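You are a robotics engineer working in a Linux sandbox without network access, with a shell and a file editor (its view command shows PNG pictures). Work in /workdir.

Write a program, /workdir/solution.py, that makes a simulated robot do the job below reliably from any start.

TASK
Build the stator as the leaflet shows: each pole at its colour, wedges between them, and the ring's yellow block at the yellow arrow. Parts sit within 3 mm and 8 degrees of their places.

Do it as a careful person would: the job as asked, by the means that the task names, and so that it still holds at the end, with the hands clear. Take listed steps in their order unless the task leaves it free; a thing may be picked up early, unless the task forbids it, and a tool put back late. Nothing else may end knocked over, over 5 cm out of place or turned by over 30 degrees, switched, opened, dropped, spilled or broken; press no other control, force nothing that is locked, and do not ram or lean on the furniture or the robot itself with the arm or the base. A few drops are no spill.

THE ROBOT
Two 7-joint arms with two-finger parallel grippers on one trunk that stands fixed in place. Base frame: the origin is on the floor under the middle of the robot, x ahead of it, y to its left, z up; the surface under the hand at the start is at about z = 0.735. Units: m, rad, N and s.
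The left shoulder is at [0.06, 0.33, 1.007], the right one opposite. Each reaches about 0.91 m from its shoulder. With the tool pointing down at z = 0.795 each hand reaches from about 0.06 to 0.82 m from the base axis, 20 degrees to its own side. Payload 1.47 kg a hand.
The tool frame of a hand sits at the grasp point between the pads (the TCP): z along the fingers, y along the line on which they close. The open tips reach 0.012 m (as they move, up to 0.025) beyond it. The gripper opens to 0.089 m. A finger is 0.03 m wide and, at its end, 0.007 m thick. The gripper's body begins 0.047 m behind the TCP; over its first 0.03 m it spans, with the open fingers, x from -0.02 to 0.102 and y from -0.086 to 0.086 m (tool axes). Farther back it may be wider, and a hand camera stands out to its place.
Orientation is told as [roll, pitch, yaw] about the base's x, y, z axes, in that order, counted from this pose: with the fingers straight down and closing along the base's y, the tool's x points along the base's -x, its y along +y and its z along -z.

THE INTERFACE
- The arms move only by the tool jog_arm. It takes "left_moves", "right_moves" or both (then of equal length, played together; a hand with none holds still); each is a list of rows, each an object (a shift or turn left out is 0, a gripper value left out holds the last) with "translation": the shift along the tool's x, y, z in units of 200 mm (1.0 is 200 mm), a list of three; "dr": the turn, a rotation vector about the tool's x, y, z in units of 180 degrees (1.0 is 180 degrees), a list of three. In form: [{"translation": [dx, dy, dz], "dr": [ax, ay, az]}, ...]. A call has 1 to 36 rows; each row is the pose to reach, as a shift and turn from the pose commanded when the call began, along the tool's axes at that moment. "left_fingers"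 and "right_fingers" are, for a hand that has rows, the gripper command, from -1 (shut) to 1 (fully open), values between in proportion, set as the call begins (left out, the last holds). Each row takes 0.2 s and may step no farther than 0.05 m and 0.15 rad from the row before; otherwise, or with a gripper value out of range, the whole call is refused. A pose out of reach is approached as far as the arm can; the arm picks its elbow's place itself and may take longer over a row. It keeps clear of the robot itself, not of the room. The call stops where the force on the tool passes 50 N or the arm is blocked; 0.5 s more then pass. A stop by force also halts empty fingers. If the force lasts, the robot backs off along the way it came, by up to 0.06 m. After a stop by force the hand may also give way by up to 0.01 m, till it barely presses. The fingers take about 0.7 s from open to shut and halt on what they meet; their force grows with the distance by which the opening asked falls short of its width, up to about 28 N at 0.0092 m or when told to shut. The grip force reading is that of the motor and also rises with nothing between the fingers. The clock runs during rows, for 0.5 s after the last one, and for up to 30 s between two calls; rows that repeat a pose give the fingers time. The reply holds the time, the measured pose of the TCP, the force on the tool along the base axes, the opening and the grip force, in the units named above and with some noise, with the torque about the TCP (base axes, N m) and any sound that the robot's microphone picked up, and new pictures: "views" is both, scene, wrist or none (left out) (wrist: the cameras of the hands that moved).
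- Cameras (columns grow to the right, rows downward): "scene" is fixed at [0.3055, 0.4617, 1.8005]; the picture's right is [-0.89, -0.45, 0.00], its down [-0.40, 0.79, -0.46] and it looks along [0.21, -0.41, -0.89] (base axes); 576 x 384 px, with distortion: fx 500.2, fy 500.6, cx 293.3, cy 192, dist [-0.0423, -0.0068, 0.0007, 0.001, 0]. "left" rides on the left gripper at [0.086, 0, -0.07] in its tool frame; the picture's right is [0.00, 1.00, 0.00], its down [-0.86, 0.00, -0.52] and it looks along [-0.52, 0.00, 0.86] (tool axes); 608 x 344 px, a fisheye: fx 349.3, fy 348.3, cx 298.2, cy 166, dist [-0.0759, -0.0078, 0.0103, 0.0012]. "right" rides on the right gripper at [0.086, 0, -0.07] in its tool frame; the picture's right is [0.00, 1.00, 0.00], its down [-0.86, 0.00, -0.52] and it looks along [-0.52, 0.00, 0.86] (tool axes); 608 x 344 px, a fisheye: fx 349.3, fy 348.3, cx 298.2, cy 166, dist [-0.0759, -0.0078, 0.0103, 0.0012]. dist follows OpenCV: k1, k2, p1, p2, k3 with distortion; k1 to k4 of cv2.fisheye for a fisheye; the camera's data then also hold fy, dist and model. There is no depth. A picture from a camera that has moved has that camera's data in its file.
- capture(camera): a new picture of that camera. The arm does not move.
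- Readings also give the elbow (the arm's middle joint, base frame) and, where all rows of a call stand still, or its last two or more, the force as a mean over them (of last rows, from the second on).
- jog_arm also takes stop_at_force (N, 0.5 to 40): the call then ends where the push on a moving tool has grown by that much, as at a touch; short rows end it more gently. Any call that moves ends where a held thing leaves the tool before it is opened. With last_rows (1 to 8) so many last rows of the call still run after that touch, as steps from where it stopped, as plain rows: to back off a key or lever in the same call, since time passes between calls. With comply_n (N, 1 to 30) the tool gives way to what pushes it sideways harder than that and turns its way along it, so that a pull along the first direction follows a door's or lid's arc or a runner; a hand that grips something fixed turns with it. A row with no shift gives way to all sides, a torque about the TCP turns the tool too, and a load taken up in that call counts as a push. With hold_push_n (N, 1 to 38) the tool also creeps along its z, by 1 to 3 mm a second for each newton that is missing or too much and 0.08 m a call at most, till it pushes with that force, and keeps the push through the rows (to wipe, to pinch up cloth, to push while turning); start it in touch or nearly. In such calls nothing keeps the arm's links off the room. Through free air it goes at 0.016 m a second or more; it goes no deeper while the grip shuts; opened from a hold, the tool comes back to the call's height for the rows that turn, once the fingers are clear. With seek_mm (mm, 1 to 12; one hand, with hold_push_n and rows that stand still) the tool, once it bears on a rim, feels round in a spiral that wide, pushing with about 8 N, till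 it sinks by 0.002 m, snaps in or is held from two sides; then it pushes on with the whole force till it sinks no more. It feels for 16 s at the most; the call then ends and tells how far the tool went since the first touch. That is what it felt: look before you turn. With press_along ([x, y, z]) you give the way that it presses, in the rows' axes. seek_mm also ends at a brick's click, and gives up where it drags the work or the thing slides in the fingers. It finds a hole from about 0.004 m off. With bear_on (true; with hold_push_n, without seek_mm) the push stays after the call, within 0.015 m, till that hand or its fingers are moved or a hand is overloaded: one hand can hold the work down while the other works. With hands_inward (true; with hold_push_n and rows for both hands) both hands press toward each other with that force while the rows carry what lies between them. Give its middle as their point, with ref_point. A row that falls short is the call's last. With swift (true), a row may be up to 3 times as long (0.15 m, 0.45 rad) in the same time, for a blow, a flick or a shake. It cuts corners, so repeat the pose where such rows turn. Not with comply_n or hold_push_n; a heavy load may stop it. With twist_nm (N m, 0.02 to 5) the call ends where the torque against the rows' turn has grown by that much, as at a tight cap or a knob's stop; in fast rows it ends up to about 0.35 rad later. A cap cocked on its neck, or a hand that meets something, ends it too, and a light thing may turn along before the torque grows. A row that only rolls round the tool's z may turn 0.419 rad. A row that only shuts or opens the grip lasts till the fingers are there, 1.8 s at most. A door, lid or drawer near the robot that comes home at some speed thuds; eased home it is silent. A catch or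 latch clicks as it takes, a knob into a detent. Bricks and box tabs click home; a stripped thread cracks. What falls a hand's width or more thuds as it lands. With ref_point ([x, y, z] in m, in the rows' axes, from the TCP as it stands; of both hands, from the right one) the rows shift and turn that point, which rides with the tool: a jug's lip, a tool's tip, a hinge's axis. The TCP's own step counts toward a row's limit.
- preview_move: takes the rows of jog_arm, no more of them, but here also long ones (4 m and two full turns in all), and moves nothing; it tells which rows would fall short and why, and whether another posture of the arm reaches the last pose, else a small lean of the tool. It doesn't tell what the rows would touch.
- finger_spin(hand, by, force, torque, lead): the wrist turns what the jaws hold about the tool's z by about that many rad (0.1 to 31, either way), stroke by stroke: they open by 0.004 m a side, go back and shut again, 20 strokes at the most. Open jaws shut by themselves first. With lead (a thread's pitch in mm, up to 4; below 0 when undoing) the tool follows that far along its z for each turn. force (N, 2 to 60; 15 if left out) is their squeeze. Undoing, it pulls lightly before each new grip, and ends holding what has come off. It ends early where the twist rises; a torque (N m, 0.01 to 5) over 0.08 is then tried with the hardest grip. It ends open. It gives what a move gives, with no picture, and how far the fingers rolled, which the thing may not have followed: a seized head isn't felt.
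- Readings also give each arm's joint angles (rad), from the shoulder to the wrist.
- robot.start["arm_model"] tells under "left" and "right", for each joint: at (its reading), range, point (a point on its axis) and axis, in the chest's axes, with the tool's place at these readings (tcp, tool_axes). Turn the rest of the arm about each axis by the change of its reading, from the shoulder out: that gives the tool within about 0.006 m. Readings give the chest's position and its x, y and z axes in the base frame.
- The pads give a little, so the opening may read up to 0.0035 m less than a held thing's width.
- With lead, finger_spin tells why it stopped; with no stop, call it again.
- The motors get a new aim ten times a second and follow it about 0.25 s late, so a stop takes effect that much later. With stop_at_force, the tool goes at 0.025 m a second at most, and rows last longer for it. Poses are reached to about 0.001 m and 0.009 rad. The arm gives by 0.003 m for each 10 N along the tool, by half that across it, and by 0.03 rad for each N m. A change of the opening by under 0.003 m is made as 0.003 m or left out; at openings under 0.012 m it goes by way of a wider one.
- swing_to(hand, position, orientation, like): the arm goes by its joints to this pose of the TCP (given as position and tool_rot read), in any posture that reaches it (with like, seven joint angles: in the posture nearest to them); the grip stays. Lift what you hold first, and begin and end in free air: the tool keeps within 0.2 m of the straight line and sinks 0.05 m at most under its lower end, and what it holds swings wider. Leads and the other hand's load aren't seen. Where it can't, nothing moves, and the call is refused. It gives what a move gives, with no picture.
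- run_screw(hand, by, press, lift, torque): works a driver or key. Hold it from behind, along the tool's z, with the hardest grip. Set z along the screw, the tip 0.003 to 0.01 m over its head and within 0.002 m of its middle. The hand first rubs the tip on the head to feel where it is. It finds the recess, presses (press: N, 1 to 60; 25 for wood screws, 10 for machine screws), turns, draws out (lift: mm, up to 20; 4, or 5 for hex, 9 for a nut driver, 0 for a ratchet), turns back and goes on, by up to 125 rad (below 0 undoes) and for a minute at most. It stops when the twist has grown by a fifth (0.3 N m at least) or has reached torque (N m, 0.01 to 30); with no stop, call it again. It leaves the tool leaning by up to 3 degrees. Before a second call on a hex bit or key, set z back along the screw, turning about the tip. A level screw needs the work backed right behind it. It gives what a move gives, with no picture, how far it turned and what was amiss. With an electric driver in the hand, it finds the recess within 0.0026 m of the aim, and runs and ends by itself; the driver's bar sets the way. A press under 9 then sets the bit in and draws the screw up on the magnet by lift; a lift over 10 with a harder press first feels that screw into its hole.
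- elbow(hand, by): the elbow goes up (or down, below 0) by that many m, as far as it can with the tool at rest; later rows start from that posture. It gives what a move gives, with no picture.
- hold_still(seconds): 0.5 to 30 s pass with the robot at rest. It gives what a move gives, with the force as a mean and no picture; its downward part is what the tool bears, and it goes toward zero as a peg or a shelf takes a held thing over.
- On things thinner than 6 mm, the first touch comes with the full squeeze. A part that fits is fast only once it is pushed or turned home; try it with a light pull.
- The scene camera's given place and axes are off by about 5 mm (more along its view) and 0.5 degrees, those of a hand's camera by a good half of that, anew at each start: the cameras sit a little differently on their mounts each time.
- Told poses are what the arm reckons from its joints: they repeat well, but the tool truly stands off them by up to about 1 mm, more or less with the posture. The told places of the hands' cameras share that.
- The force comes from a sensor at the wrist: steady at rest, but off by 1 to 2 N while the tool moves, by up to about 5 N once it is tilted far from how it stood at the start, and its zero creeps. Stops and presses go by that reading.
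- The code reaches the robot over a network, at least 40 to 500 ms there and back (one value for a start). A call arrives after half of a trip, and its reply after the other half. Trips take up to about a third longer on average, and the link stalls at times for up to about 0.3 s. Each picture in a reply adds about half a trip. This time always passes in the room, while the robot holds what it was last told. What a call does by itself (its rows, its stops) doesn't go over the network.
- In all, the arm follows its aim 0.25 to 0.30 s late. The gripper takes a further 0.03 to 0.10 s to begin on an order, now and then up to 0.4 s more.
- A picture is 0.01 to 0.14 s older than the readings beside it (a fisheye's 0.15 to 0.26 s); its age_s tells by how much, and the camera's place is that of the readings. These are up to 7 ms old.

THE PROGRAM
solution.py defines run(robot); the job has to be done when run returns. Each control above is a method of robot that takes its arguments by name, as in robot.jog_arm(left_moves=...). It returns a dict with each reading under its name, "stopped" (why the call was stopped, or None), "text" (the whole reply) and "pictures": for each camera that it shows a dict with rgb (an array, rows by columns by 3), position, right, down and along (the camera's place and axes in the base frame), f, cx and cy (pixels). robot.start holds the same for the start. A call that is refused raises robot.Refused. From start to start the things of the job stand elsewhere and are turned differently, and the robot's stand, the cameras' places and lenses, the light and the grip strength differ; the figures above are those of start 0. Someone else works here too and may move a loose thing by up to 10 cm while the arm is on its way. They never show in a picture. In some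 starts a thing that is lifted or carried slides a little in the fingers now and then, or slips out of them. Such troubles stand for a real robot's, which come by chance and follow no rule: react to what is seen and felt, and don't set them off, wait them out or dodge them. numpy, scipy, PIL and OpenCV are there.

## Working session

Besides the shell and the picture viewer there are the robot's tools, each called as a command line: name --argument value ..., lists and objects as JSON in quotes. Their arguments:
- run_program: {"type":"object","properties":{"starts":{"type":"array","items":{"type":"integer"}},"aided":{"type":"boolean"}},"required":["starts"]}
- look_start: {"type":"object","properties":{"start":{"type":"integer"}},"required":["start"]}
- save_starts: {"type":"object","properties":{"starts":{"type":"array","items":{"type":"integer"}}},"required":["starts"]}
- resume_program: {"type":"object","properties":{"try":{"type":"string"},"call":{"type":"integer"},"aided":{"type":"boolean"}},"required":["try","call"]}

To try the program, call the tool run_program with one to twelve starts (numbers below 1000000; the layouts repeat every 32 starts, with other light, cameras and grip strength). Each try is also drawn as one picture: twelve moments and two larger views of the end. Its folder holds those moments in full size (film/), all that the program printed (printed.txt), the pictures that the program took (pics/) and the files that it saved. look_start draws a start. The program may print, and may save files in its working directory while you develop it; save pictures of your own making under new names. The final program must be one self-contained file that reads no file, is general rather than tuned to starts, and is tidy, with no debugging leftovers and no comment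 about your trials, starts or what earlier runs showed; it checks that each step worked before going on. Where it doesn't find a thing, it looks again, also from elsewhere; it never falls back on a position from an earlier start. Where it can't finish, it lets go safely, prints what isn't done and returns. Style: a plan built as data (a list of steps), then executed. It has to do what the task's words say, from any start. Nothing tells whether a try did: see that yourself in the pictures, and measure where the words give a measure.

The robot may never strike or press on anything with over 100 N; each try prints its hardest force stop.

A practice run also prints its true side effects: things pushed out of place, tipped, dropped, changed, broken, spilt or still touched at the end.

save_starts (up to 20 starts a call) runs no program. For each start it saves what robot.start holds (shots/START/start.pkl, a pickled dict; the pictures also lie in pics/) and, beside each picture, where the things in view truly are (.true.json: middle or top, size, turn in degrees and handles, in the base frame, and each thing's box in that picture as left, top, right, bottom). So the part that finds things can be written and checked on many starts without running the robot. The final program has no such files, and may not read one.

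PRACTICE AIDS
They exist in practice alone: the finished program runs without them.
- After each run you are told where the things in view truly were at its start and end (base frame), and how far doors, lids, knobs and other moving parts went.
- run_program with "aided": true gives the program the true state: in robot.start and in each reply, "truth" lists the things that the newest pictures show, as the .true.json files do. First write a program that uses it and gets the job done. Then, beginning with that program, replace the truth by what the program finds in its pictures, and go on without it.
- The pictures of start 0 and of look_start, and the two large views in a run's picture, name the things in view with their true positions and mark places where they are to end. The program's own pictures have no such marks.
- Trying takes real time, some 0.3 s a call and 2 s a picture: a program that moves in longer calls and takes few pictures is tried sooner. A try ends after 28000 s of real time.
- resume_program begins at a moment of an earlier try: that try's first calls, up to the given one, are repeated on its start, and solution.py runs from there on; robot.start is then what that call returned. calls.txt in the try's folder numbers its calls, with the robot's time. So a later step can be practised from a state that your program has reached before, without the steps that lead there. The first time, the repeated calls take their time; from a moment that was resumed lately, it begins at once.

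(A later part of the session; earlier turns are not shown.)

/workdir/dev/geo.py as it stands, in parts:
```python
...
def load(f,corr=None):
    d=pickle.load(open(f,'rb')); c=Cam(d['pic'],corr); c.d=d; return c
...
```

```bash
cd /workdir; cat src/20_kit.py src/30_view.py
```

```text
# ---------------------------------------------------------------- the kit (shapes in mm)

YOKE_FLOOR = 10.0 * MM
YOKE_RIM = 56.1 * MM
YOKE_PLATE = 86.0 * MM
BOARD_HALF = np.array([165.0, 440.0]) * MM
BLOCK_TOP = 64.8 * MM
DOVETAIL_FOOT = 8.5 * MM
PIN_TOP = 75.0 * MM
TAGS = {"red": (30, 210), "white": (90, 270), "blue": (150, 330)}  # degrees round the yoke; the arrow is at 180


def yoke_shape():
    top, corner = YOKE_RIM / MM, 58.0 * np.tan(np.pi / 12)
    slot = [(58.0, -corner), (58.0, -5.12), (65.22, -8.39), (65.22, 8.39), (58.0, 5.12), (58.0, corner)]
    slot.append(spun((58.0, corner, 0.0), 30)[:2])
    tag = [(67.39, -9.08), (74.52, -9.08), (74.52, 9.08), (67.39, 9.08), (67.39, -9.08)]
    arrow = [(-60.73, 0.0), (-74.59, 9.28), (-74.59, -9.28), (-60.73, 0.0)]
    lines = [circle(76.6, top, 240), np.array([(x, y, top + 0.24) for x, y in arrow])]
    for angle in range(30, 360, 60):
        lines += [spun([(x, y, top) for x, y in slot], angle), spun([(x, y, top + 0.24) for x, y in tag], angle)]
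    plate = Solid(box((-85.55, 85.55), 85.55, (0.0, 9.85)), "dark")
    return Shape([*tube(58.0, 76.6, (9.85, top), 12, "dark"), plate], lines, spacing=2 * MM, grain=10 * MM)


def pole_shape(colour):
    """A pole standing on z = 0, with its dovetail toward +x."""
    coil = [(x, side * y, z) for x in (-11.1, 7.05) for side in (-1, 1)
            for y, z in ((10.0, 1.5), (14.0, 5.5), (14.0, 47.5), (10.0, 51.5))]
    pin = np.vstack([circle(radius, z, 10, (-4.87, 0.0)) for radius, z in ((1.9, 60.0), (1.9, 73.3), (1.0, 75.0))])
    return Shape([Solid(box((-16.82, -12.85), 15.95, (8.5, 44.0)), "steel"),
                  Solid(box((-12.85, -11.1), 15.36, (0.0, 52.8)), colour),
                  Solid(coil, "copper", outlined=False),
                  Solid(box((7.05, 8.75), 15.38, (0.0, 52.8)), colour),
                  Solid(mirrored([(8.75, 4.74), (15.97, 7.87)], (8.5, 44.0)), "steel"),
                  Solid(box((-11.65, 1.92), 8.8, (50.0, 64.8)), colour),
                  Solid(pin, "brass")])


def wedge_shape():
    """A wedge standing on z = 0, with its wide face toward +x; its two ends are alike."""
    body = mirrored([(-7.8, 5.6), (7.8, 13.93)], (5.2, 59.5))
    ends = mirrored([(-6.2, 4.75), (6.9, 11.96)], (0.0, 64.7))
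    return Shape([Solid(body + ends, "green")])


def ring_shape():
    """The ring lying on z = 0, with its yellow block toward -x."""
    lines = [circle(radius, z, round(3 * radius)) for radius in (32.97, 54.86) for z in (0.0, 4.45)]
    lines += [spun(circle(radius, 4.8, 14, (44.0, 0.0)), angle)
              for radius in (3.27, 5.64) for angle in range(30, 360, 60)]
    block = Solid(box((-52.66, -35.32), 13.69, (4.45, 19.25)), "yellow")
    return Shape([*tube(33.02, 54.86, (0.0, 4.45), 18, "dark"), block], lines, grain=4.5 * MM)


def finger_shape():
    """A finger with its pad on y = 0 and its tip at z = 0, in the tool's axes."""
    def slab(half, ys, end, radius):
        outline = [(half, -38.0), (half, end - radius), (half - 0.29 * radius, end - 0.29 * radius),
                   (half - radius, end)]
        return [(side * x, y, z) for x, z in outline for side in (-1, 1) for y in ys]

    return Shape([Solid(slab(14.57, (0.0, 2.05), -1.0, 2.2), "dark"),
                  Solid(slab(15.8, (2.05, 6.93), 0.0, 3.2), "dark"),
                  Solid(slab(10.5, (6.93, 12.0), -14.0, 3.2), "dark", outlined=False),
                  Solid(box((-16.0, 16.0), 9.0, (-65.0, -38.0)) + np.array([0.0, 9.0, 0.0]), "dark", outlined=False)],
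                 grain=4 * MM)


YOKE = yoke_shape()
FINGER = finger_shape()
FULL_OPENING = 0.0888
HAND_BODY = Solid(box((-25.0, 102.0), 86.0, (-100.0, -47.0)), "dark").skin(15 * MM)


def tip_reach(opening):
    """How far the tips stand beyond the TCP; the fingers swing on links 55 mm long."""
    return np.sqrt(0.055 ** 2 - (opening / 2 - 0.0089) ** 2) - 0.030


def finger_poses(tool, opening):
    return [tool @ yawed(angle) @ frame((0.0, opening / 2, tip_reach(opening))) for angle in (0.0, np.pi)]


def hand_points(opening):
    """Points on the fingers and the gripper's body, in the tool frame."""
    finger = np.vstack([FINGER.corners, FINGER.skin])
    return np.vstack([HAND_BODY, *(place(pose, finger) for pose in finger_poses(np.eye(4), opening))])


@dataclass(eq=False)
class Grip:
    """A way to hold a part: the tool's pose in the part's frame and the width between the pads."""
    tool: np.ndarray
    width: float
    cost: float


def top_grips(middle, lowest, width, headings, cost=0.0):
    """Grips from above that reach down to z = lowest (mm), upright or leaning with the camera raised."""
    grips = []
    for heading in headings:
        for lean in np.radians([0, 10, 20, 30, 40]):
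            corner = frame(np.array([-12.6 / (1 + 5 * lean), 0.0, lowest + 3.2]) * MM, (0.0, -lean, 0.0))
            tool = frame((12.6 * MM, 0.0, tip_reach(width * MM) - 3.2 * MM), (np.pi, 0.0, 0.0))
            spot = yawed(heading * DEGREE, (middle * MM, 0.0, 0.0))
            grips.append(Grip(spot @ corner @ tool, width * MM, cost + 2.0 * lean ** 2))
    return grips


@dataclass(eq=False)
class Kind:
    """A kind of part: its shape, its telling colour, its grips and its seats in the yoke's frame."""
    name: str
    shape: Shape
    colour: str
    grips: list
    seats: list


def seats_round(angles, radius):
    return [yawed(angle * DEGREE) @ frame((radius * MM, 0.0, YOKE_FLOOR)) for angle in angles]


POLE_GRIPS = top_grips(-4.87, 54.5, 18.0, (0, 180)) + top_grips(-4.87, 54.5, 14.0, (90, 270), cost=0.3)
RED, WHITE, BLUE = POLES = [Kind(f"{colour} pole", pole_shape(colour), colour, POLE_GRIPS, seats_round(angles, 48.87))
                            for colour, angles in TAGS.items()]
WEDGE = Kind("wedge", wedge_shape(), "green", top_grips(0.0, 49.0, 15.6, (90, 270)),
             seats_round(range(0, 360, 60), 49.3))
RING = Kind("ring", ring_shape(), "yellow", top_grips(-44.0, 6.5, 17.6, (90, 270)),
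            [frame((0.0, 0.0, YOKE_FLOOR + BLOCK_TOP))])
KINDS = [*POLES, WEDGE, RING]


@dataclass(eq=False)
class Part:
    kind: Kind
    pose: np.ndarray
    seat: int | None = None

    @property
    def middle(self):
        return place(self.pose, self.kind.shape.middle)


# ---------------------------------------------------------------- seeing

class View:
    """A hand camera's picture, with the correction of that camera's mount."""

    def __init__(self, picture, mount=np.eye(4)):
        left, _, right = np.linalg.svd(np.array([picture["right"], picture["down"], picture["along"]], float).T)
        self.told = frame(picture["position"])
        self.told[:3, :3] = left @ right
        self.pose = self.told @ mount
        self.focus = np.array([picture["f"], picture["fy"]])
        self.centre = np.array([picture["cx"], picture["cy"]])
        self.lens = np.r_[np.asarray(picture["dist"])[::-1], 1.0]
        self.rgb = np.asarray(picture["rgb"], np.float32)
        self.smooth = cv2.GaussianBlur(self.rgb, (0, 0), 0.5)
        self.blockers = []

    @property
    def eye(self):
        return self.pose[:3, 3]

    def project(self, points, pose=None):
        pose = self.pose if pose is None else pose
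        local = (points - pose[:3, 3]) @ pose[:3, :3]
        angle = np.arctan2(norm(local[..., :2], axis=-1), local[..., 2])[..., None]
        return unit(local[..., :2]) * angle * np.polyval(self.lens, angle ** 2) * self.focus + self.centre

    def on_level(self, pixels, z):
        """Where the rays of the pixels meet the level z."""
        offset = (np.asarray(pixels, float) - self.centre) / self.focus
        angle = bent = norm(offset, axis=-1, keepdims=True)
        for _ in range(8):
            angle = bent / np.polyval(self.lens, angle ** 2)
        rays = np.concatenate([unit(offset) * np.sin(angle), np.cos(angle)], axis=-1) @ self.pose[:3, :3].T
        return self.eye + rays * (z - self.eye[2]) / np.minimum(rays[..., 2:], -1e-3)

    def open_to(self, points, blockers=()):
        """Which points lie in the picture and behind none of the (shape, pose) blockers."""
        pixels = self.project(points)
        free = np.all((pixels > 4) & (pixels < np.array(self.rgb.shape[1::-1]) - 5), axis=1)
        rays = unit(points - self.eye)
        for shape, pose in [*self.blockers, *blockers]:
            middle = place(pose, shape.middle) - self.eye
            near = np.flatnonzero(free & (norm(np.cross(rays, middle), axis=1) < shape.radius + 2 * MM))
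            if len(near):
                back = inv(pose)
                free[near] = ~shape.hides(place(back, points[near]), place(back, self.eye), 0.5 * MM)
        return free

    def match(self, shape, pose, reach, blockers=()):
        """Search across a shape's edges for edges in the picture, up to reach pixels away.

        Gives the edge points for which one was found, its pixel and its normal, and how many were tried.
        """
        index = shape.edges_shown(place(inv(pose), self.eye))
        index = index[self.open_to(place(pose, shape.edge[index]), blockers)]
        pixels = self.project(place(pose, shape.edge[index]))
        along = self.project(place(pose, shape.edge[index] + shape.edge_way[index] * MM)) - pixels
        long_enough = norm(along, axis=1) > 0.2
        index, pixels, along = index[long_enough], pixels[long_enough], unit(along[long_enough])
        across = along[:, ::-1] * (1, -1)
        if not len(index):
            return shape.edge[index], pixels, across, 0
        steps = np.arange(-reach - 1.0, reach + 1.1, 0.5)
        lines = pixels[:, None] + steps[:, None] * across[:, None]
        profile = sum(sample(self.smooth, lines + k * along[:, None], cv2.INTER_CUBIC) for k in (-1.2, 0, 1.2)) / 3
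        slope = norm(profile[:, 2:] - profile[:, :-2], axis=2)
        before, here, after = slope[:, :-2], slope[:, 1:-1], slope[:, 2:]
        contrast = here / (profile[:, 2:-2].mean(2) + 40.0)
        peaks = (here > before) & (here >= after) & (contrast > 0.045)
        merit = peaks * np.sqrt(contrast) * np.exp(-(steps[2:-2] / reach) ** 2)
        best = np.arange(len(index)), merit.argmax(1)
        bend = np.minimum(before[best] - 2 * here[best] + after[best], -1e-6)
        offset = steps[2:-2][best[1]] + 0.25 * (before[best] - after[best]) / bend
        found = peaks[best]
        return shape.edge[index[found]], (pixels + offset[:, None] * across)[found], across[found], len(index)

    def misfit(self, matches, pose, camera=None):
        points, pixels, across, _ = matches
        return np.sum((self.project(place(pose, points), camera) - pixels) * across, axis=1)

    def support(self, shape, pose, blockers=()):
        """The share of a shape's visible edges that the picture bears out, and their number."""
        matches = self.match(shape, pose, 1.5, blockers)
        return np.sum(np.exp(-(self.misfit(matches, pose) / 0.8) ** 2)) / max(matches[3], 30), matches[3]

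    def fit(self, shape, pose, sigma, blockers=(), pivot=None, reaches=(5.0, 3.0, 2.0, 1.5)):
        """Refine a pose by the edges; sigma is how far it may shift and turn in the frame pivot."""
        pivot = frame(pose[:3, 3]) if pivot is None else pivot
        local = inv(pivot) @ pose
        x = np.zeros(6)

        def moved(change):
            return pivot @ frame(change[:3], change[3:]) @ local

        for reach in reaches:
            matches = self.match(shape, moved(x), reach, blockers)
            if len(matches[0]) < 12:
                break
            x = least_squares(lambda change: self.misfit(matches, moved(change)), x, sigma, 0.6 * reach)
        return moved(x)


def sample(image, pixels, method=cv2.INTER_LINEAR):
    """The image at a two-dimensional array of pixel places."""
    return cv2.remap(image, pixels.astype(np.float32), None, method)
```

```bash
cd /workdir; cat src/50_hand.py; cat dev/base.py dev/lib0.py dev/t_survey.py dev/build.sh
```

```text
# ---------------------------------------------------------------- moving

DOWN = np.diag([-1.0, 1.0, -1.0])
ARM_LENGTH = 0.649  # shoulder to wrist centre, stretched
WRIST_BEHIND, WRIST_ASIDE = 0.247, 0.076  # where the wrist centre lies from the TCP


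def between(start, end, share):
    """The pose that lies this share of the straight way from start to end."""
    step = inv(start) @ end
    return start @ frame(step[:3, 3] * share, turn_of(step) * share)


def heading_of(tool):
    """The way that the camera's side of the hand faces, taken from the closing line."""
    return np.arctan2(tool[1, 1], tool[0, 1]) + np.pi / 2


class Hand:
    """One arm with its gripper and its camera."""

    def __init__(self, robot, side):
        self.robot, self.side = robot, side
        self.read(robot.start)
        self.aim = self.pose
        self.shoulder = np.add(robot.start["chest position"], (0.06, 0.33 if side == "left" else -0.33, 0.0))
        self.camera = inv(self.pose) @ View(robot.start["pictures"][side]).told
        self.mount = np.eye(4)

    def read(self, reply):
        self.pose = frame(reply[f"{self.side}_position"])
        self.pose[:3, :3] = Rotation.from_euler("xyz", reply[f"{self.side}_tool_rot"]).as_matrix() @ DOWN
        self.force = np.array(reply.get(f"{self.side}_mean force", reply[f"{self.side}_contact_force"]))
        self.opening = reply[f"{self.side}_opening"]
        self.joints = np.array(reply[f"{self.side}_joint angles"])
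        self.reply = reply

    def reach(self, tools):
        """For tool poses: the arm's spare length, and the wrist's turn from the middle of its range."""
        back = tools[..., :3, 3] - WRIST_BEHIND * tools[..., :3, 2] - self.shoulder
        x, y, z = np.moveaxis(np.einsum("...i,...ij->...j", back, tools[..., :3, :3]), -1, 0)
        return ARM_LENGTH - np.hypot(np.hypot(x, y) - WRIST_ASIDE, z), np.arctan2(y, x)

    def within_reach(self, tool, spare):
        """The pose, drawn toward the shoulder as far as is needed to leave some spare length."""
        for _ in range(3):
            tool = shifted(tool, unit((self.shoulder - tool[:3, 3]) * (1, 1, 0)) * max(0.0, spare - self.reach(tool)[0]))
        return tool

    def play(self, poses, opening=None, **options):
        """Go through the poses, one a row. False if the arm was stopped or fell short."""
        for first in range(0, len(poses), 20):
            batch = poses[first:first + 20]
            steps = [inv(self.aim) @ pose for pose in batch]
            options[f"{self.side}_moves"] = [{"translation": (step[:3, 3] / 0.2).tolist(),
                                              "dr": (turn_of(step) / np.pi).tolist()} for step in steps]
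            if opening is not None:
                options[f"{self.side}_fingers"] = float(np.clip(2 * opening / FULL_OPENING - 1, -1, 1))
            self.read(self.robot.jog_arm(**options))
            miss = inv(batch[-1]) @ self.pose
            if self.reply["stopped"] or norm(miss[:3, 3]) > 5 * MM or norm(turn_of(miss)) > 0.04:
                self.aim = self.aim_after_stop([self.aim, *batch])
                return False
            self.aim = batch[-1]
        return True

    def aim_after_stop(self, way):
        """A stop leaves the commanded pose on the way, as far along as the tool got."""
        poses = [between(a, b, share) for a, b in zip(way, way[1:])
                 for share in ticks(0, 1, 0.2 * MM / (norm(a[:3, 3] - b[:3, 3]) + 0.2 * MM))]
        nearest = min(poses, key=lambda pose: norm(pose[:3, 3] - self.pose[:3, 3]))
        miss = inv(nearest) @ self.pose
        return nearest if norm(miss[:3, 3]) < 2 * MM and norm(turn_of(miss)) < 0.02 else self.pose

    def rows(self, way, stride):
        """Rows along a list of poses, from the commanded pose on."""
        way = [self.aim, *way]
        steps = [inv(a) @ b for a, b in zip(way, way[1:])]
        length = np.cumsum([0.0] + [max(norm(step[:3, 3]) / stride, norm(turn_of(step)) / 0.13, 1e-6) for step in steps])
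        places = np.interp(ticks(0.0, length[-1], 1.0)[1:], length, np.arange(len(way)))
        legs = np.minimum(places.astype(int), len(steps) - 1)
        return [between(way[leg], way[leg + 1], at - leg) for leg, at in zip(legs, places)]

    def move(self, tool, stride=0.03, **options):
        """Go straight to a pose."""
        return self.play(self.rows([tool], stride), **options)

    def feel(self, tool, force, stride=0.005):
        """Go straight toward a pose till something pushes back. True if nothing did."""
        return self.move(tool, stride, stop_at_force=force)

    def crossing(self, start, end):
        """Poses from start to end that stay in reach and turn the wrist within its range."""
        turn = wrap(heading_of(end) - heading_of(start))
        wrist_turn = self.reach(end)[1] - self.reach(start)[1]
        turn += 2 * np.pi * np.round((wrist_turn - turn) / (2 * np.pi))
        spare = min(0.02, self.reach(start)[0], self.reach(end)[0])
        way = []
        for share in np.linspace(0.0, 1.0, 41):
            pose = yawed(turn * share) @ between(start, yawed(-turn) @ end, share)
            pose[:3, 3] = start[:3, 3] + (end[:3, 3] - start[:3, 3]) * share
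            way.append(self.within_reach(pose, spare))
        return way

    def travel(self, tool, clear_z, load=np.zeros((0, 3)), **options):
        """Rise, cross over and end above the pose, with the hand and its load (tool frame) over clear_z."""
        points = np.vstack([hand_points(self.opening), load])

        def lifted(pose):
            return raised(pose, max(0.0, clear_z - place(pose, points)[:, 2].min()))

        start = self.within_reach(lifted(self.aim), 2 * MM)
        way = [lifted(pose) for pose in self.crossing(start, lifted(tool))]
        return self.move(way[0]) and self.play(self.rows(way, 0.03 if len(load) else 0.045), **options)

    def set_fingers(self, opening):
        self.play([self.aim] * 3, opening)

    def look(self):
        """A picture taken at rest."""
        self.play([self.aim] * 2, views="wrist")
        view = View(self.reply["pictures"][self.side], self.mount)
        view.blockers = [(FINGER, pose) for pose in finger_poses(self.pose, self.opening)]
        return view

    def viewpoint(self, target, distance, heading, slant=0.0):
        """The tool pose whose camera looks at the target from the heading's side, slant off the vertical."""
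        camera = yawed(heading, target) @ frame(turn=(0.0, slant, 0.0)) @ raised(np.eye(4), distance)
        camera[:3, :3] = camera[:3, :3] @ np.array([[0.0, -1.0, 0.0], [-1.0, 0.0, 0.0], [0.0, 0.0, -1.0]])
        return self.within_reach(camera @ inv(self.camera), 0.02)

    def bearing(self, point):
        """The direction from the shoulder to a point."""
        return np.arctan2(point[1] - self.shoulder[1], point[0] - self.shoulder[0])


import numpy as np, cv2, pickle
from scipy.spatial.transform import Rotation as Rot
R0=np.diag([-1.,1.,-1.])
def rpy(r,p,y): return Rot.from_euler('xyz',[r,p,y]).as_matrix()@R0
class Arm:
    def __init__(s,robot,side):
        s.r=robot; s.side=side; s.sync(robot.start); s.m=robot.start.get('arm_model',{}).get(side)
        s.sh=np.array([0.06,0.33 if side=='left' else -0.33,1.007])
    def sync(s,rep):
        s.p=np.array(rep[s.side+'_position']); s.R=rpy(*rep[s.side+'_tool_rot']); s.last=rep
    def fk(s,q):
        m=s.m; R=np.eye(3); t=np.zeros(3); pts=[];axs=[]
        for i in range(7):
            a=np.array(m['axis'][i]); a=a/np.linalg.norm(a); p=np.array(m['point'][i])
            pts.append(R@p+t); axs.append(R@a)
            Q=Rot.from_rotvec(a*(q[i]-m['at'][i])).as_matrix()
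            t=R@(p-Q@p)+t; R=R@Q
        c=np.array([0,0,1.007])
        return R@np.array(m['tcp'])+t+c, R@np.array(m['tool_axes']).T, np.array(pts)+c, np.array(axs)
    def ik(s,p,R):
        from scipy.optimize import least_squares
        az=np.arctan2(p[1]-s.sh[1],p[0]-s.sh[0]); sg=-1 if s.side=='left' else 1
        yaw=np.arctan2(-R[1,0],-R[0,0]); 
        q7=-sg*((yaw-az)%(2*np.pi)-np.pi)
        q0=np.array([sg*az,-sg*0.2,0,1.4,0,1.3,q7])
        def f(q):
            P,Q,_,_=s.fk(q)
            return np.r_[P-p,0.3*Rot.from_matrix(Q@R.T).as_rotvec(),0.01*q[2]]
        rg=np.array(s.m['range']); r=least_squares(f,np.clip(q0,rg[:,0]+.06,rg[:,1]-.06),bounds=(rg[:,0]+.05,rg[:,1]-.05))
        return r.x,np.linalg.norm(r.fun[:6])
    def swing(s,p,R):
        q,e=s.ik(np.array(p),R)
        try: rep=s.r.swing_to(hand=s.side,position=[float(v) for v in p],orientation=[float(v) for v in Rot.from_matrix(R@R0).as_euler('xyz')],like=[float(v) for v in q])
        except s.r.Refused as ex:
            print('refused',ex,q.round(2),e); return None
        print('swing',np.round(p,3),q.round(2),round(e,4),rep[s.side+'_joint angles'],rep['clock'],rep['stopped'],(np.array(rep[s.side+'_position'])-p).round(4))
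        s.sync(rep); return rep
    def go(s,p,R=None,fingers=None,step=0.04,rs=0.13,hold=0,**kw):
        p=np.array(p,float); R=s.R if R is None else R
        while True:
            d=s.R.T@(p-s.p); w=Rot.from_matrix(s.R.T@R).as_rotvec()
            n=max(1,int(np.ceil(max(np.linalg.norm(d)/step,np.linalg.norm(w)/rs))))
            m=min(n,36-hold)
            rows=[{'translation':list(d*k/n/0.2),'dr':list(w*k/n/np.pi)} for k in list(range(1,m+1))+[m]*hold]
            a={s.side+'_moves':rows}
            if fingers is not None: a[s.side+'_fingers']=fingers
            rep=s.r.jog_arm(**a,**kw)
            s.last=rep
            if rep['stopped']:
                print('stopped',rep['stopped']); s.sync(rep); return rep
            s.p=s.p+s.R@d*m/n; s.R=s.R@Rot.from_rotvec(w*m/n).as_matrix()
            if m==n:
                e=np.array(rep[s.side+'_position'])-s.p
                if np.linalg.norm(e)>0.003: print('short',e); s.sync(rep)
                return rep
    def view(s,target,dist,yaw,lean):
        """camera dist from target, looking lean rad off the vertical toward yaw"""
        d=np.array([np.sin(lean)*np.cos(yaw),np.sin(lean)*np.sin(yaw),-np.cos(lean)])
        R=rpy(0,-(lean-np.arctan2(0.5174,0.8557)),yaw)
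        return np.array(target)-dist*d-R@np.array([0.086,0,-0.07]),R
    def snap(s,name):
        s.r.hold_still(seconds=0.5)
        rep=s.r.capture(camera=s.side)
        pic=rep['pictures'][s.side]
        pickle.dump(dict(pic=pic,rep={k:v for k,v in rep.items() if k!='pictures'},last={k:v for k,v in s.last.items() if k!='pictures'}),open(name+'.pkl','wb'))
        cv2.imwrite(name+'.png',pic['rgb'][:,:,::-1])
        return pic
import numpy as np, cv2, pickle, glob
from numpy.linalg import inv, norm
from scipy.spatial import ConvexHull
from scipy.spatial.transform import Rotation
MM=0.001; UP=np.array([0,0,1.])
exec(open('/workdir/src/10_geometry.py').read()); exec(open('/workdir/src/30_view.py').read())
DIM=dict(
 pole=dict(s0=-16.5,s1=-13.5,sy=16.3,z0=8.5,z1=44.5,f1=-12,fy=15,fz=53,g0=7.2,g1=8.7,gy=15.3,d1=16,dy0=4.3,dy1=7.2,b0=-12,b1=2,by=9,bz=64.5,px=-5,pr=1.7,pz=75,dz0=8.5,dz1=44.5),
 wedge=dict(a=8,wn=5.5,ww=13.75,zt=59.5,h=65.5,ta0=7,ta1=7,tn=4.6,tw=11.5,zb=6,ba0=7,ba1=7,bn=4.6,bw=11.5),
 ring=dict(ro=54,ri=32,t=4.5,hr=43,e0=3.3,e1=5,ez=0.3,b0=-50,b1=-34,by=14,bz=17),
 yoke=dict(ro=76,ap=57.5,sr=65,s0=5.2,s1=8.3,h=56,t0=67,t1=74.5,ty=9,tz=0.3,a0=60.5,a1=74.5,ay=9,pl=86,ph=8),
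 finger=dict(x=15.5,px=14.5,pt=2,pz=1.5,t=7,r=5,bz=19,bt=12,bx=10,p0=0.0))
DIM={'pole': {'s0': -16.72, 's1': -13.2, 'sy': 15.96, 'z0': 8.55, 'z1': 44.13, 'f1': -11.7, 'fy': 15.39, 'fz': 52.78, 'g0': 7.12, 'g1': 8.81, 'gy': 15.4, 'd1': 16.03, 'dy0': 4.71, 'dy1': 7.86, 'b0': -11.67, 'b1': 2.02, 'by': 8.82, 'bz': 64.76, 'px': -4.85, 'pr': 1.84, 'pz': 74.98, 'dz0': 8.41, 'dz1': 43.94}, 'wedge': {'a': 7.79, 'wn': 5.59, 'ww': 13.91, 'zt': 59.49, 'h': 64.77, 'ta0': 6.17, 'ta1': 6.81, 'tn': 4.69, 'tw': 11.91, 'zb': 4.98, 'ba0': 6.22, 'ba1': 7.12, 'bn': 5.01, 'bw': 11.89}, 'ring': {'ro': 54.73, 'ri': 32.91, 't': 4.52, 'hr': 43.92, 'e0': 3.26, 'e1': 5.62, 'ez': 0.35, 'b0': -52.39, 'b1': -35.22, 'by': 13.72, 'bz': 19.19}, 'yoke': {'ro': 76.6, 'ap': 57.99, 'sr': 65.23, 's0': 5.12, 's1': 8.39, 'h': 56.12, 't0': 67.4, 't1': 74.53, 'ty': 9.08, 'tz': 0.24, 'a0': 60.71, 'a1': 74.6, 'ay': 9.27, 'pl': 85.6, 'ph': 9.68}, 'finger': {'x': 15.8, 'px': 14.57, 'pt': 2.01, 'pz': 1.04, 't': 6.88, 'r': 3.4, 'bz': 18.75, 'bt': 12.1, 'bx': 10.13, 'p0': 0.0}}
def pole(d):
    g=type('G',(),d)
    coil=[(x,s*y,z) for x in (g.f1,g.g0) for s in (-1,1) for y,z in ((9,1.5),(13,5.5),(13,47.5),(9,51.5))]
    return [Solid(box((g.s0,g.s1),g.sy,(g.z0,g.z1)),0),Solid(box((g.s1,g.f1),g.fy,(0,g.fz)),1),Solid(coil,2,False),Solid(box((g.g0,g.g1),g.gy,(0,g.fz)),1),
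      Solid(mirrored([(g.g1,g.dy0),(g.d1,g.dy1)],(g.dz0,g.dz1)),0),Solid(box((g.b0,g.b1),g.by,(50,g.bz)),1),
      Solid(np.vstack([circle(g.pr,z,10,(g.px,0))[:-1] for z in (60,g.pz)]),3)],[]
def wedge(d):
    g=type('G',(),d)
    return [Solid(mirrored([(-g.a,g.wn),(g.a,g.ww)],(g.zb,g.zt))+mirrored([(-g.ta0,g.tn),(g.ta1,g.tw)],(g.h,))+mirrored([(-g.ba0,g.bn),(g.ba1,g.bw)],(0,)),4)],[]
def ring(d):
    g=type('G',(),d)
    L=[circle(r,z,96) for r in (g.ri,g.ro) for z in (0,g.t)]
    L+=[spun(circle(r,g.t+g.ez,14,(g.hr,0)),a) for r in (g.e0,g.e1) for a in range(30,360,60)]
    return tube(g.ri+.05,g.ro,(0,g.t),18,5)+[Solid(box((g.b0,g.b1),g.by,(g.t,g.bz)),6)],L
def yoke(d):
    g=type('G',(),d); k=g.ap*np.tan(np.pi/12); h=g.h
    L=[circle(g.ro,h,120)]
    for a in range(30,360,60):
        L.append(spun([(g.ap,-k,h),(g.ap,-g.s0,h),(g.sr,-g.s1,h),(g.sr,g.s1,h),(g.ap,g.s0,h),(g.ap,k,h)],a))
        L.append(spun([(g.ap,-k,h),(g.ap,k,h)],a+30))
        z=h+g.tz
        L.append(spun([(g.t0,-g.ty,z),(g.t1,-g.ty,z),(g.t1,g.ty,z),(g.t0,g.ty,z),(g.t0,-g.ty,z)],a))
    L.append(np.array([(-g.a0,0,z),(-g.a1,g.ay,z),(-g.a1,-g.ay,z),(-g.a0,0,z)]))
    return tube(g.ap,g.ro,(g.ph,h),12,5)+[Solid(box((-g.pl,g.pl),g.pl,(0,g.ph)),5)],L
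def finger(d):
    g=type('G',(),d)
    def slab(x,ys,z,r,back=-38):
        o=[(x,back),(x,z-r),(x-0.293*r,z-0.293*r),(x-r,z)]
        return [(s*a,y,b) for a,b in o for s in (-1,1) for y in ys]
    return [Solid(slab(g.px,(g.p0,g.pt),-g.pz,g.r-1),5),Solid(slab(g.x,(g.pt,g.t),0,g.r),5),Solid(slab(g.bx,(g.t,g.bt),-g.bz,g.r),5)],[]
B=dict(pole=pole,wedge=wedge,ring=ring,yoke=yoke,finger=finger)
def tips(w): return 0.012+np.sqrt(0.055**2-(w/2-0.0089)**2)-np.sqrt(0.055**2-0.0355**2)
def overlay(v,items,sc=3,gm=0.7):
    im=cv2.resize((255*(v.rgb/255)**gm).astype(np.uint8),None,fx=sc,fy=sc,interpolation=cv2.INTER_CUBIC)
    for k,(sh,T) in enumerate(items):
        i=sh.edges_shown(place(inv(T),v.eye)); P=place(T,sh.edge[i]); P=P[v.open_to(P,items[:k]+items[k+1:])]
        for u in v.project(P): cv2.circle(im,tuple(np.round(((u+.5)*sc-.5)*16).astype(int)),14,(0,255,255),-1,cv2.LINE_AA,4)
    return im[:,:,::-1]
import pickle
def run(robot):
    hands=[Hand(robot,s) for s in ('left','right')]
    k=[0]
    def snap(h,name):
        v=h.look(); pickle.dump({a:b for a,b in h.reply.items()},open(f'{name}_{h.side}.pkl','wb'))
        print(name,h.side,h.joints,np.round(h.reach(h.pose),3),((inv(h.aim)@h.pose)[:3,3]*1000).round(1),turn_of(inv(h.aim)@h.pose).round(3),h.reply['clock'],(inv(h.camera)@inv(h.pose)@v.told)[:3,3].round(4),turn_of(inv(h.camera)@inv(h.pose)@v.told).round(4))
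        return h.reply['truth']
    def park(h):
        s=1 if h.side=='left' else -1
        print(h.travel(h.viewpoint((0.45,s*0.5,0.75),0.38,s*0.3,0.3),0.86),h.reply['stopped'],h.joints)
    park(hands[1])
    for h in hands:
        s=1 if h.side=='left' else -1
        print(h.travel(h.viewpoint((0.62,s*0.1,0.75),0.42,0,0),0.86),h.reply['stopped'])
        t=snap(h,'high'); y=np.array([a['centre'] for a in t if 'yoke' in a['name']][0])
        print(h.travel(h.viewpoint(y+(-0.04,s*0.17,0),0.33,0,0),0.86),h.reply['stopped']); snap(h,'mid')
        for j,d in enumerate((-1.0,0,1.0)):
            print(h.travel(h.viewpoint(y+(0,0,0.03),0.21,h.bearing(y)+d,0),0.86),h.reply['stopped']); snap(h,f'cal{j}')
        park(h)
#!/bin/bash
# build.sh [extra files appended]
cd /workdir; python3 - "$@" <<'P'
import glob,sys
parts=[open(f).read().strip('\n') for f in sorted(glob.glob('src/*.py'))+sys.argv[1:]]
open('solution.py','w').write('\n\n\n'.join(parts)+'\n')
P
```

```bash
cd /workdir; cat dev/mont.py; ls runs/007_start1 runs/007_start1/pics; python3 - <<'P'
import pickle
d=pickle.load(open('runs/007_start1/mid_left.pkl','rb'))
print({k:(v if k not in('pictures','truth','text') else '...') for k,v in d.items()})
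print(d['text'])
print(d['truth'][:3])
print({k:(v if k!='rgb' else v.shape) for k,v in d['pictures']['left'].items()})
P
python3 - <<'P'
import pickle,cv2,numpy as np
rows=[]
for s in (1,2,3,5):
    r=[]
    for n in ('high_left','mid_left','mid_right'):
        d=pickle.load(open(f'/workdir/runs/007_start{s}/{n}.pkl','rb'))
        r.append(d['pictures'][n.split('_')[1]]['rgb'][:,:,::-1])
    rows.append(np.hstack(r))
cv2.imwrite('/workdir/view/a.png',np.vstack(rows))
P
```

```text
import sys,cv2,numpy as np
out=sys.argv[1]; cols=int(sys.argv[2]); sc=float(sys.argv[3])
ims=[]
for f in sys.argv[4:]:
    im=cv2.imread(f); im=cv2.resize(im,None,fx=sc,fy=sc,interpolation=cv2.INTER_CUBIC if sc>1 else cv2.INTER_AREA)
    cv2.putText(im,f.split('/')[-1],(4,16),0,0.5,(0,255,255),1); ims.append(im)
h=max(i.shape[0] for i in ims); w=max(i.shape[1] for i in ims)
ims=[cv2.copyMakeBorder(i,0,h-i.shape[0],0,w-i.shape[1],0) for i in ims]
while len(ims)%cols: ims.append(np.zeros_like(ims[0]))
cv2.imwrite(out,np.vstack([np.hstack(ims[i:i+cols]) for i in range(0,len(ims),cols)]))
runs/007_start1:
cal0_left.pkl
cal0_right.pkl
cal1_left.pkl
cal1_right.pkl
cal2_left.pkl
cal2_right.pkl
calls.txt
film
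film.png
high_left.pkl
high_right.pkl
mid_left.pkl
mid_right.pkl
pics
printed.txt
solution.py

runs/007_start1/pics:
000_left.json
000_left.png
000_right.json
000_right.png
000_scene.json
000_scene.png
009_left.json
009_left.png
012_left.json
012_left.png
016_left.json
016_left.png
020_left.json
020_left.png
024_left.json
024_left.png
030_right.json
030_right.png
034_right.json
034_right.png
038_right.json
038_right.png
041_right.json
041_right.png
045_right.json
045_right.png
{'stopped': None, 'text': '...', 'clock': 18.8, 'left_position': [0.5749, 0.1704, 1.0008], 'left_tool_rot': [-0.004, 0.545, 3.14], 'left_contact_force': [0.2, 0.2, -0.1], 'left_mean force': [0.15, 0.19, 0.13], 'left_ft_torque': [-0.02, 0.02, 0.01], 'left_opening': 0.0888, 'left_gripper_force': 0.0, 'left_joint angles': [0.051, -0.098, 0.281, 2.25, -0.318, 0.49, 0.579], 'left_elbow': [0.0809, 0.314, 1.304], 'right_position': [0.4938, -0.514, 1.025], 'right_tool_rot': [0.0, 0.243, 2.843], 'right_contact_force': [-0.3, -0.1, -0.5], 'right_mean force': [-0.36, -0.1, -0.48], 'right_ft_torque': [0.02, -0.06, 0.01], 'right_opening': 0.0888, 'right_gripper_force': 0.0, 'right_joint angles': [0.511, -0.316, -0.834, 2.157, -0.274, 0.969, 0.103], 'right_elbow': [0.0292, -0.392, 1.296], "left joints allow a turn about the tool's z of": [3.665, -3.491], 'chest position': [-0.0, -0.0, 1.007], 'chest axes': [[1.0, 0.0, 0.0], [0.0, 1.0, 0.0], [0.0, 0.0, 1.0]], 'truth': '...', 'pictures': '...'}
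clock: 18.8
left_position: [0.5749, 0.1704, 1.0008]
left_tool_rot: [-0.004, 0.545, 3.14]
left_contact_force: [0.2, 0.2, -0.1]
left_mean force: [0.15, 0.19, 0.13]
left_ft_torque: [-0.02, 0.02, 0.01]
left_opening: 0.0888
left_gripper_force: 0.0
left_joint angles: [0.051, -0.098, 0.281, 2.25, -0.318, 0.49, 0.579]
left_elbow: [0.0809, 0.314, 1.304]
right_position: [0.4938, -0.514, 1.025]
right_tool_rot: [0.0, 0.243, 2.843]
right_contact_force: [-0.3, -0.1, -0.5]
right_mean force: [-0.36, -0.1, -0.48]
right_ft_torque: [0.02, -0.06, 0.01]
right_opening: 0.0888
right_gripper_force: 0.0
right_joint angles: [0.511, -0.316, -0.834, 2.157, -0.274, 0.969, 0.103]
right_elbow: [0.0292, -0.392, 1.296]
left joints allow a turn about the tool's z of: [3.665, -3.491]
chest position: [-0.0, -0.0, 1.007]
chest axes: [[1.0, 0.0, 0.0], [0.0, 1.0, 0.0], [0.0, 0.0, 1.0]]
[{'name': 'red wound pole', 'centre': [0.568, 0.165, 0.784], 'size': [0.033, 0.033, 0.075], 'yaw': -90.0, 'tilt': 0, 'foot_top_z': [0.747, 0.822]}, {'name': 'green slot wedge', 'centre': [0.537, -0.15, 0.78], 'size': [0.028, 0.016, 0.066], 'yaw': -90.0, 'tilt': 0, 'foot_top_z': [0.747, 0.812]}, {'name': 'white wound pole', 'centre': [0.642, 0.244, 0.784], 'size': [0.033, 0.033, 0.075], 'yaw': 137.0, 'tilt': 0, 'foot_top_z': [0.747, 0.822]}]
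{'position': array([0.6127, 0.1707, 1.105 ]), 'right': array([ 0.0021, -1.    , -0.0043]), 'down': array([-1.    , -0.0021, -0.0012]), 'along': array([ 0.0012,  0.0043, -1.    ]), 'f': 349.3, 'cx': 298.2, 'cy': 166.0, 'fy': 348.3, 'dist': array([-0.0759, -0.0078,  0.0103,  0.0012]), 'model': 'fisheye', 'age_s': 0.203, 'rgb': (344, 608, 3)}
```

View /workdir/view/a.png

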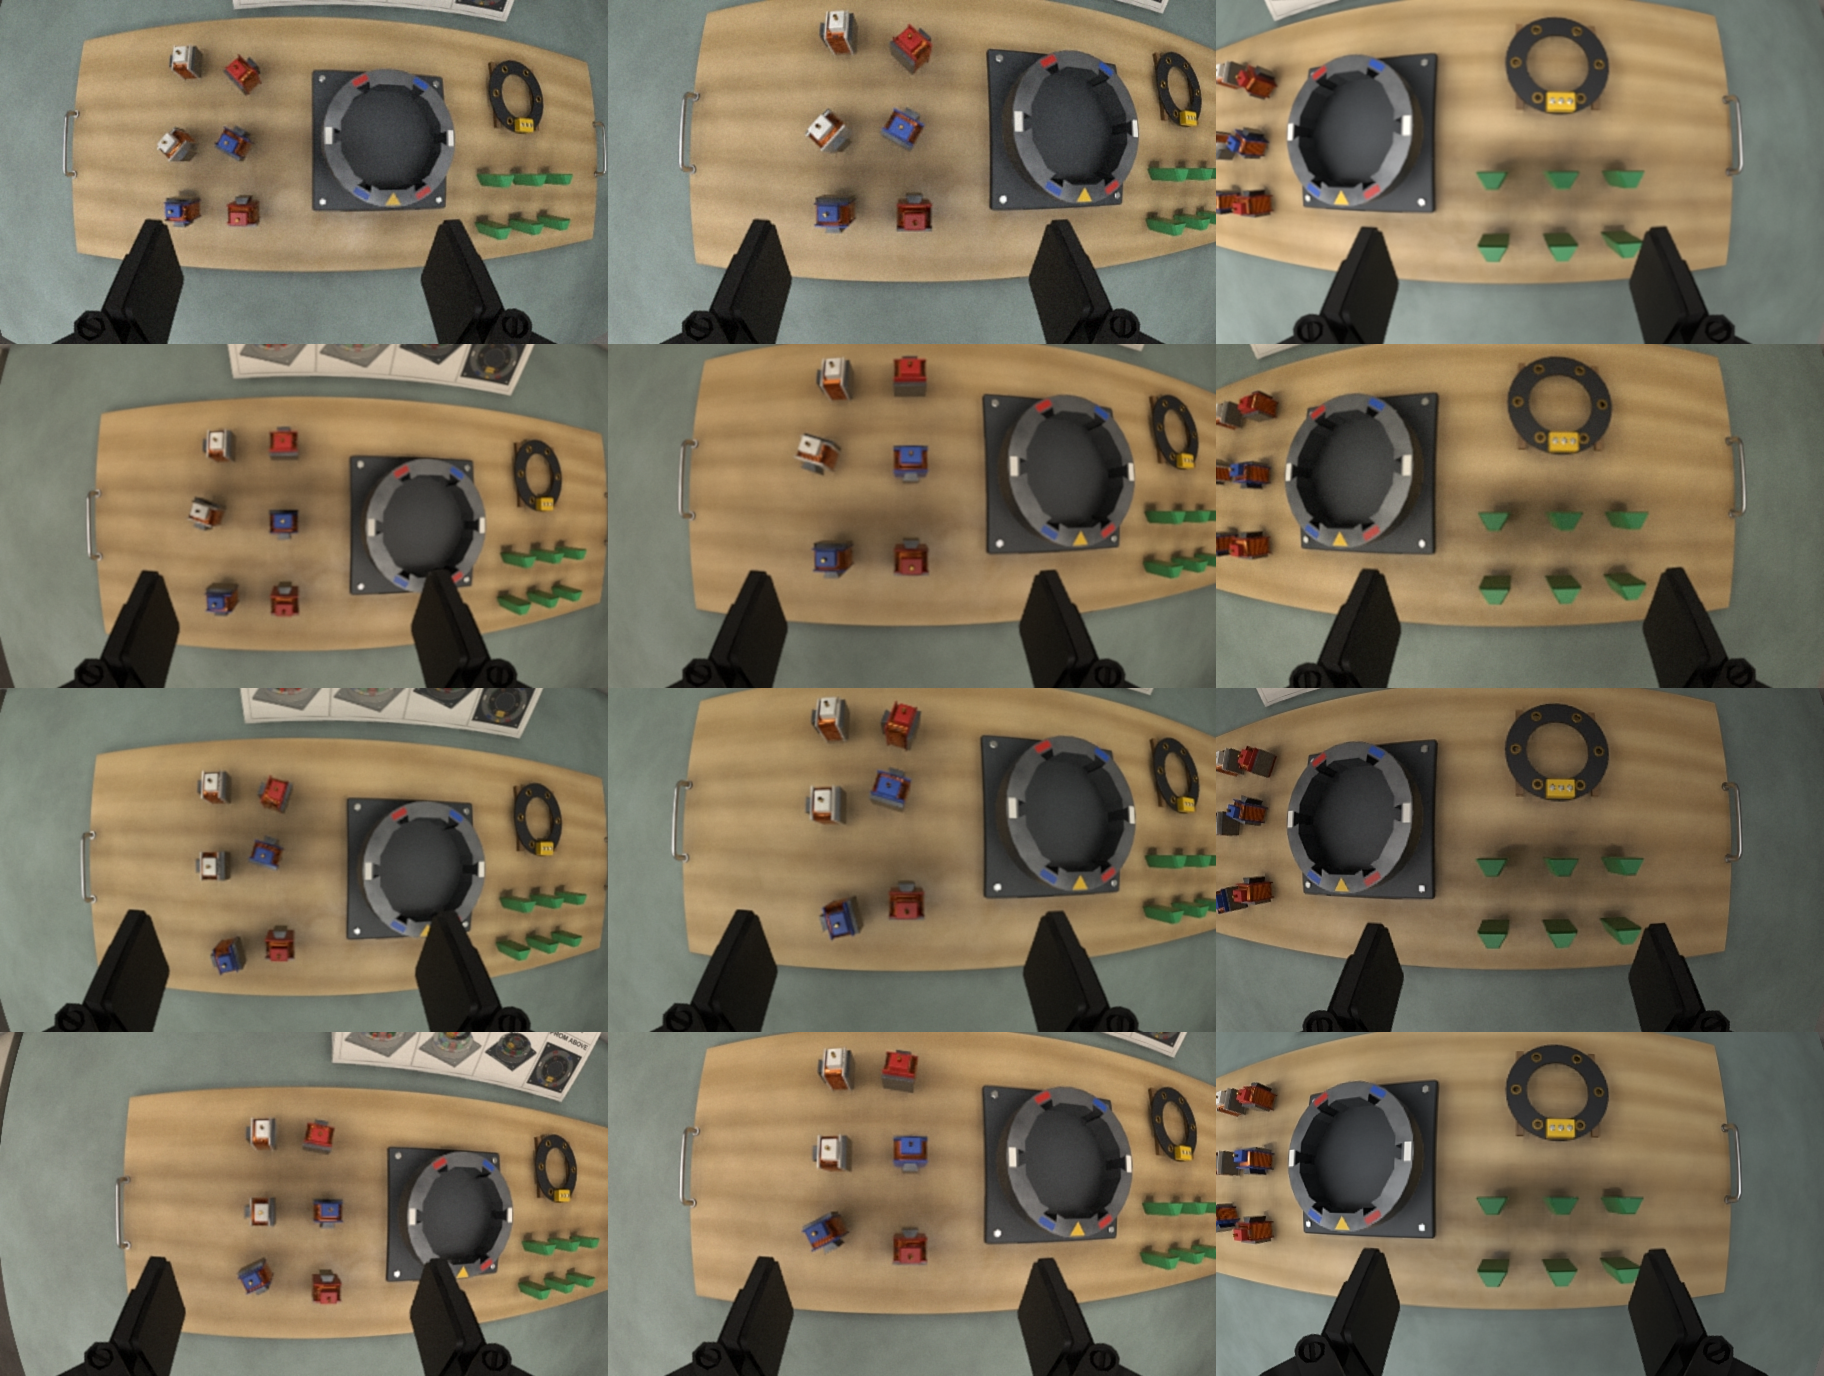

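```bash
cd /workdir; ls runs/006_start0 runs/005_start0; python3 - <<'P'
import pickle,cv2,numpy as np
r=[]
for n in ('cal0_left','cal1_left','cal2_right'):
    d=pickle.load(open(f'/workdir/runs/007_start7/{n}.pkl','rb'))
    r.append(d['pictures'][n.split('_')[1]]['rgb'][:,:,::-1])
r2=[pickle.load(open(f'/workdir/runs/006_start0/L{n}.pkl','rb'))['pic']['rgb'][:,:,::-1] for n in ('pre','at','up')]
cv2.imwrite('/workdir/view/a.png',np.vstack([np.hstack(r),np.hstack(r2)]))
P
cat shots/0/pics/*left*.true.json | head -c 1500; ls shots/0 shots/0/pics
```

```text
runs/005_start0:
Lpole0.pkl
Lpole0.png
Lpole1.pkl
Lpole1.png
Lpole2.pkl
Lpole2.png
Lpole3.pkl
Lpole3.png
Lpole4.pkl
Lpole4.png
Lpole5.pkl
Lpole5.png
Lpole6.pkl
Lpole6.png
Lpole7.pkl
Lpole7.png
Lpole8.pkl
Lpole8.png
Lyoke0.pkl
Lyoke0.png
Lyoke1.pkl
Lyoke1.png
Lyoke2.pkl
Lyoke2.png
Lyoke3.pkl
Lyoke3.png
Lyoke4.pkl
Lyoke4.png
Lyoke5.pkl
Lyoke5.png
Lyoke6.pkl
Lyoke6.png
Lyoke7.pkl
Lyoke7.png
Lyoke8.pkl
Lyoke8.png
Lyoke9.pkl
Lyoke9.png
Rring0.pkl
Rring0.png
Rring1.pkl
Rring1.png
Rring2.pkl
Rring2.png
Rring3.pkl
Rring3.png
Rring4.pkl
Rring4.png
Rring5.pkl
Rring5.png
Rwedge0.pkl
Rwedge0.png
Rwedge1.pkl
Rwedge1.png
Rwedge2.pkl
Rwedge2.png
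Rwedge3.pkl
Rwedge3.png
Rwedge4.pkl
Rwedge4.png
Rwedge5.pkl
Rwedge5.png
Rwedge6.pkl
Rwedge6.png
Rwedge7.pkl
Rwedge7.png
Rwedge8.pkl
Rwedge8.png
Ryoke0.pkl
Ryoke0.png
Ryoke1.pkl
Ryoke1.png
Ryoke2.pkl
Ryoke2.png
Ryoke3.pkl
Ryoke3.png
Ryoke5.pkl
Ryoke5.png
Ryoke6.pkl
Ryoke6.png
Ryoke7.pkl
Ryoke7.png
Ryoke8.pkl
Ryoke8.png
Ryoke9.pkl
Ryoke9.png
calls.txt
film
film.png
pics
printed.txt
solution.py

runs/006_start0:
Lat.pkl
Lat.png
Lfing00.pkl
Lfing00.png
Lfing20.pkl
Lfing20.png
Lfing30.pkl
Lfing30.png
Lfing40.pkl
Lfing40.png
Lfing60.pkl
Lfing60.png
Lfing88.pkl
Lfing88.png
Lpre.pkl
Lpre.png
Lshut.pkl
Lshut.png
Lup.pkl
Lup.png
Lup2.pkl
Lup2.png
Rheld0.pkl
Rheld0.png
Rheld1.pkl
Rheld1.png
Rheld2.pkl
Rheld2.png
Rheld3.pkl
Rheld3.png
calls.txt
film
film.png
pics
printed.txt
solution.py
{"time_s": 0.0, "things": [{"name": "red wound pole", "centre": [0.518, 0.215, 0.784], "size": [0.033, 0.033, 0.075], "yaw": -90.0, "tilt": 0, "foot_top_z": [0.747, 0.822], "box": [52, 160, 83, 191]}, {"name": "green slot wedge", "centre": [0.487, -0.1, 0.78], "size": [0.028, 0.016, 0.066], "yaw": -90.0, "tilt": 0, "foot_top_z": [0.747, 0.812], "box": [-36, 151, -14, 172]}, {"name": "white wound pole", "centre": [0.607, 0.292, 0.784], "size": [0.033, 0.033, 0.075], "yaw": 0.0, "tilt": 0, "foot_top_z": [0.747, 0.822], "box": [99, 201, 130, 240]}, {"name": "green slot wedge", "centre": [0.487, -0.162, 0.78], "size": [0.028, 0.016, 0.066], "yaw": -90.0, "tilt": 0, "foot_top_z": [0.747, 0.812], "box": [-46, 152, -25, 172]}, {"name": "blue wound pole", "centre": [0.515, 0.29, 0.784], "size": [0.033, 0.033, 0.075], "yaw": 90.0, "tilt": 0, "foot_top_z": [0.747, 0.822], "box": [84, 158, 117, 195]}, {"name": "green slot wedge", "centre": [0.487, -0.224, 0.78], "size": [0.028, 0.016, 0.066], "yaw": -90.0, "tilt":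 0, "foot_top_z": [0.747, 0.812], "box": [-55, 152, -36, 171]}, {"name": "red wound pole", "centre": [0.698, 0.215, 0.784], "size": [0.033, 0.033, 0.075], "yaw": -90.0, "tilt": 0, "foot_top_z": [0.747, 0.822], "box": [85, 236, 115, 272]}, {"name": "green slot wedge", "centre": [0.552, -0.1, 0.78], "size": [0.028, 0.016, 0.066], "yaw": -90.0, "tilt": 0, "foot_top_z": [0.747, 0.812], "box": [-26, 175, -4, 199]}, {"name": "white wound pole", "centre": [0.698, 0.307, 0.784], "size"shots/0:
pics
start.pkl

shots/0/pics:
000_left.json
000_left.png
000_left.true.json
000_right.json
000_right.png
000_right.true.json
000_scene.json
000_scene.png
000_scene.true.json
```

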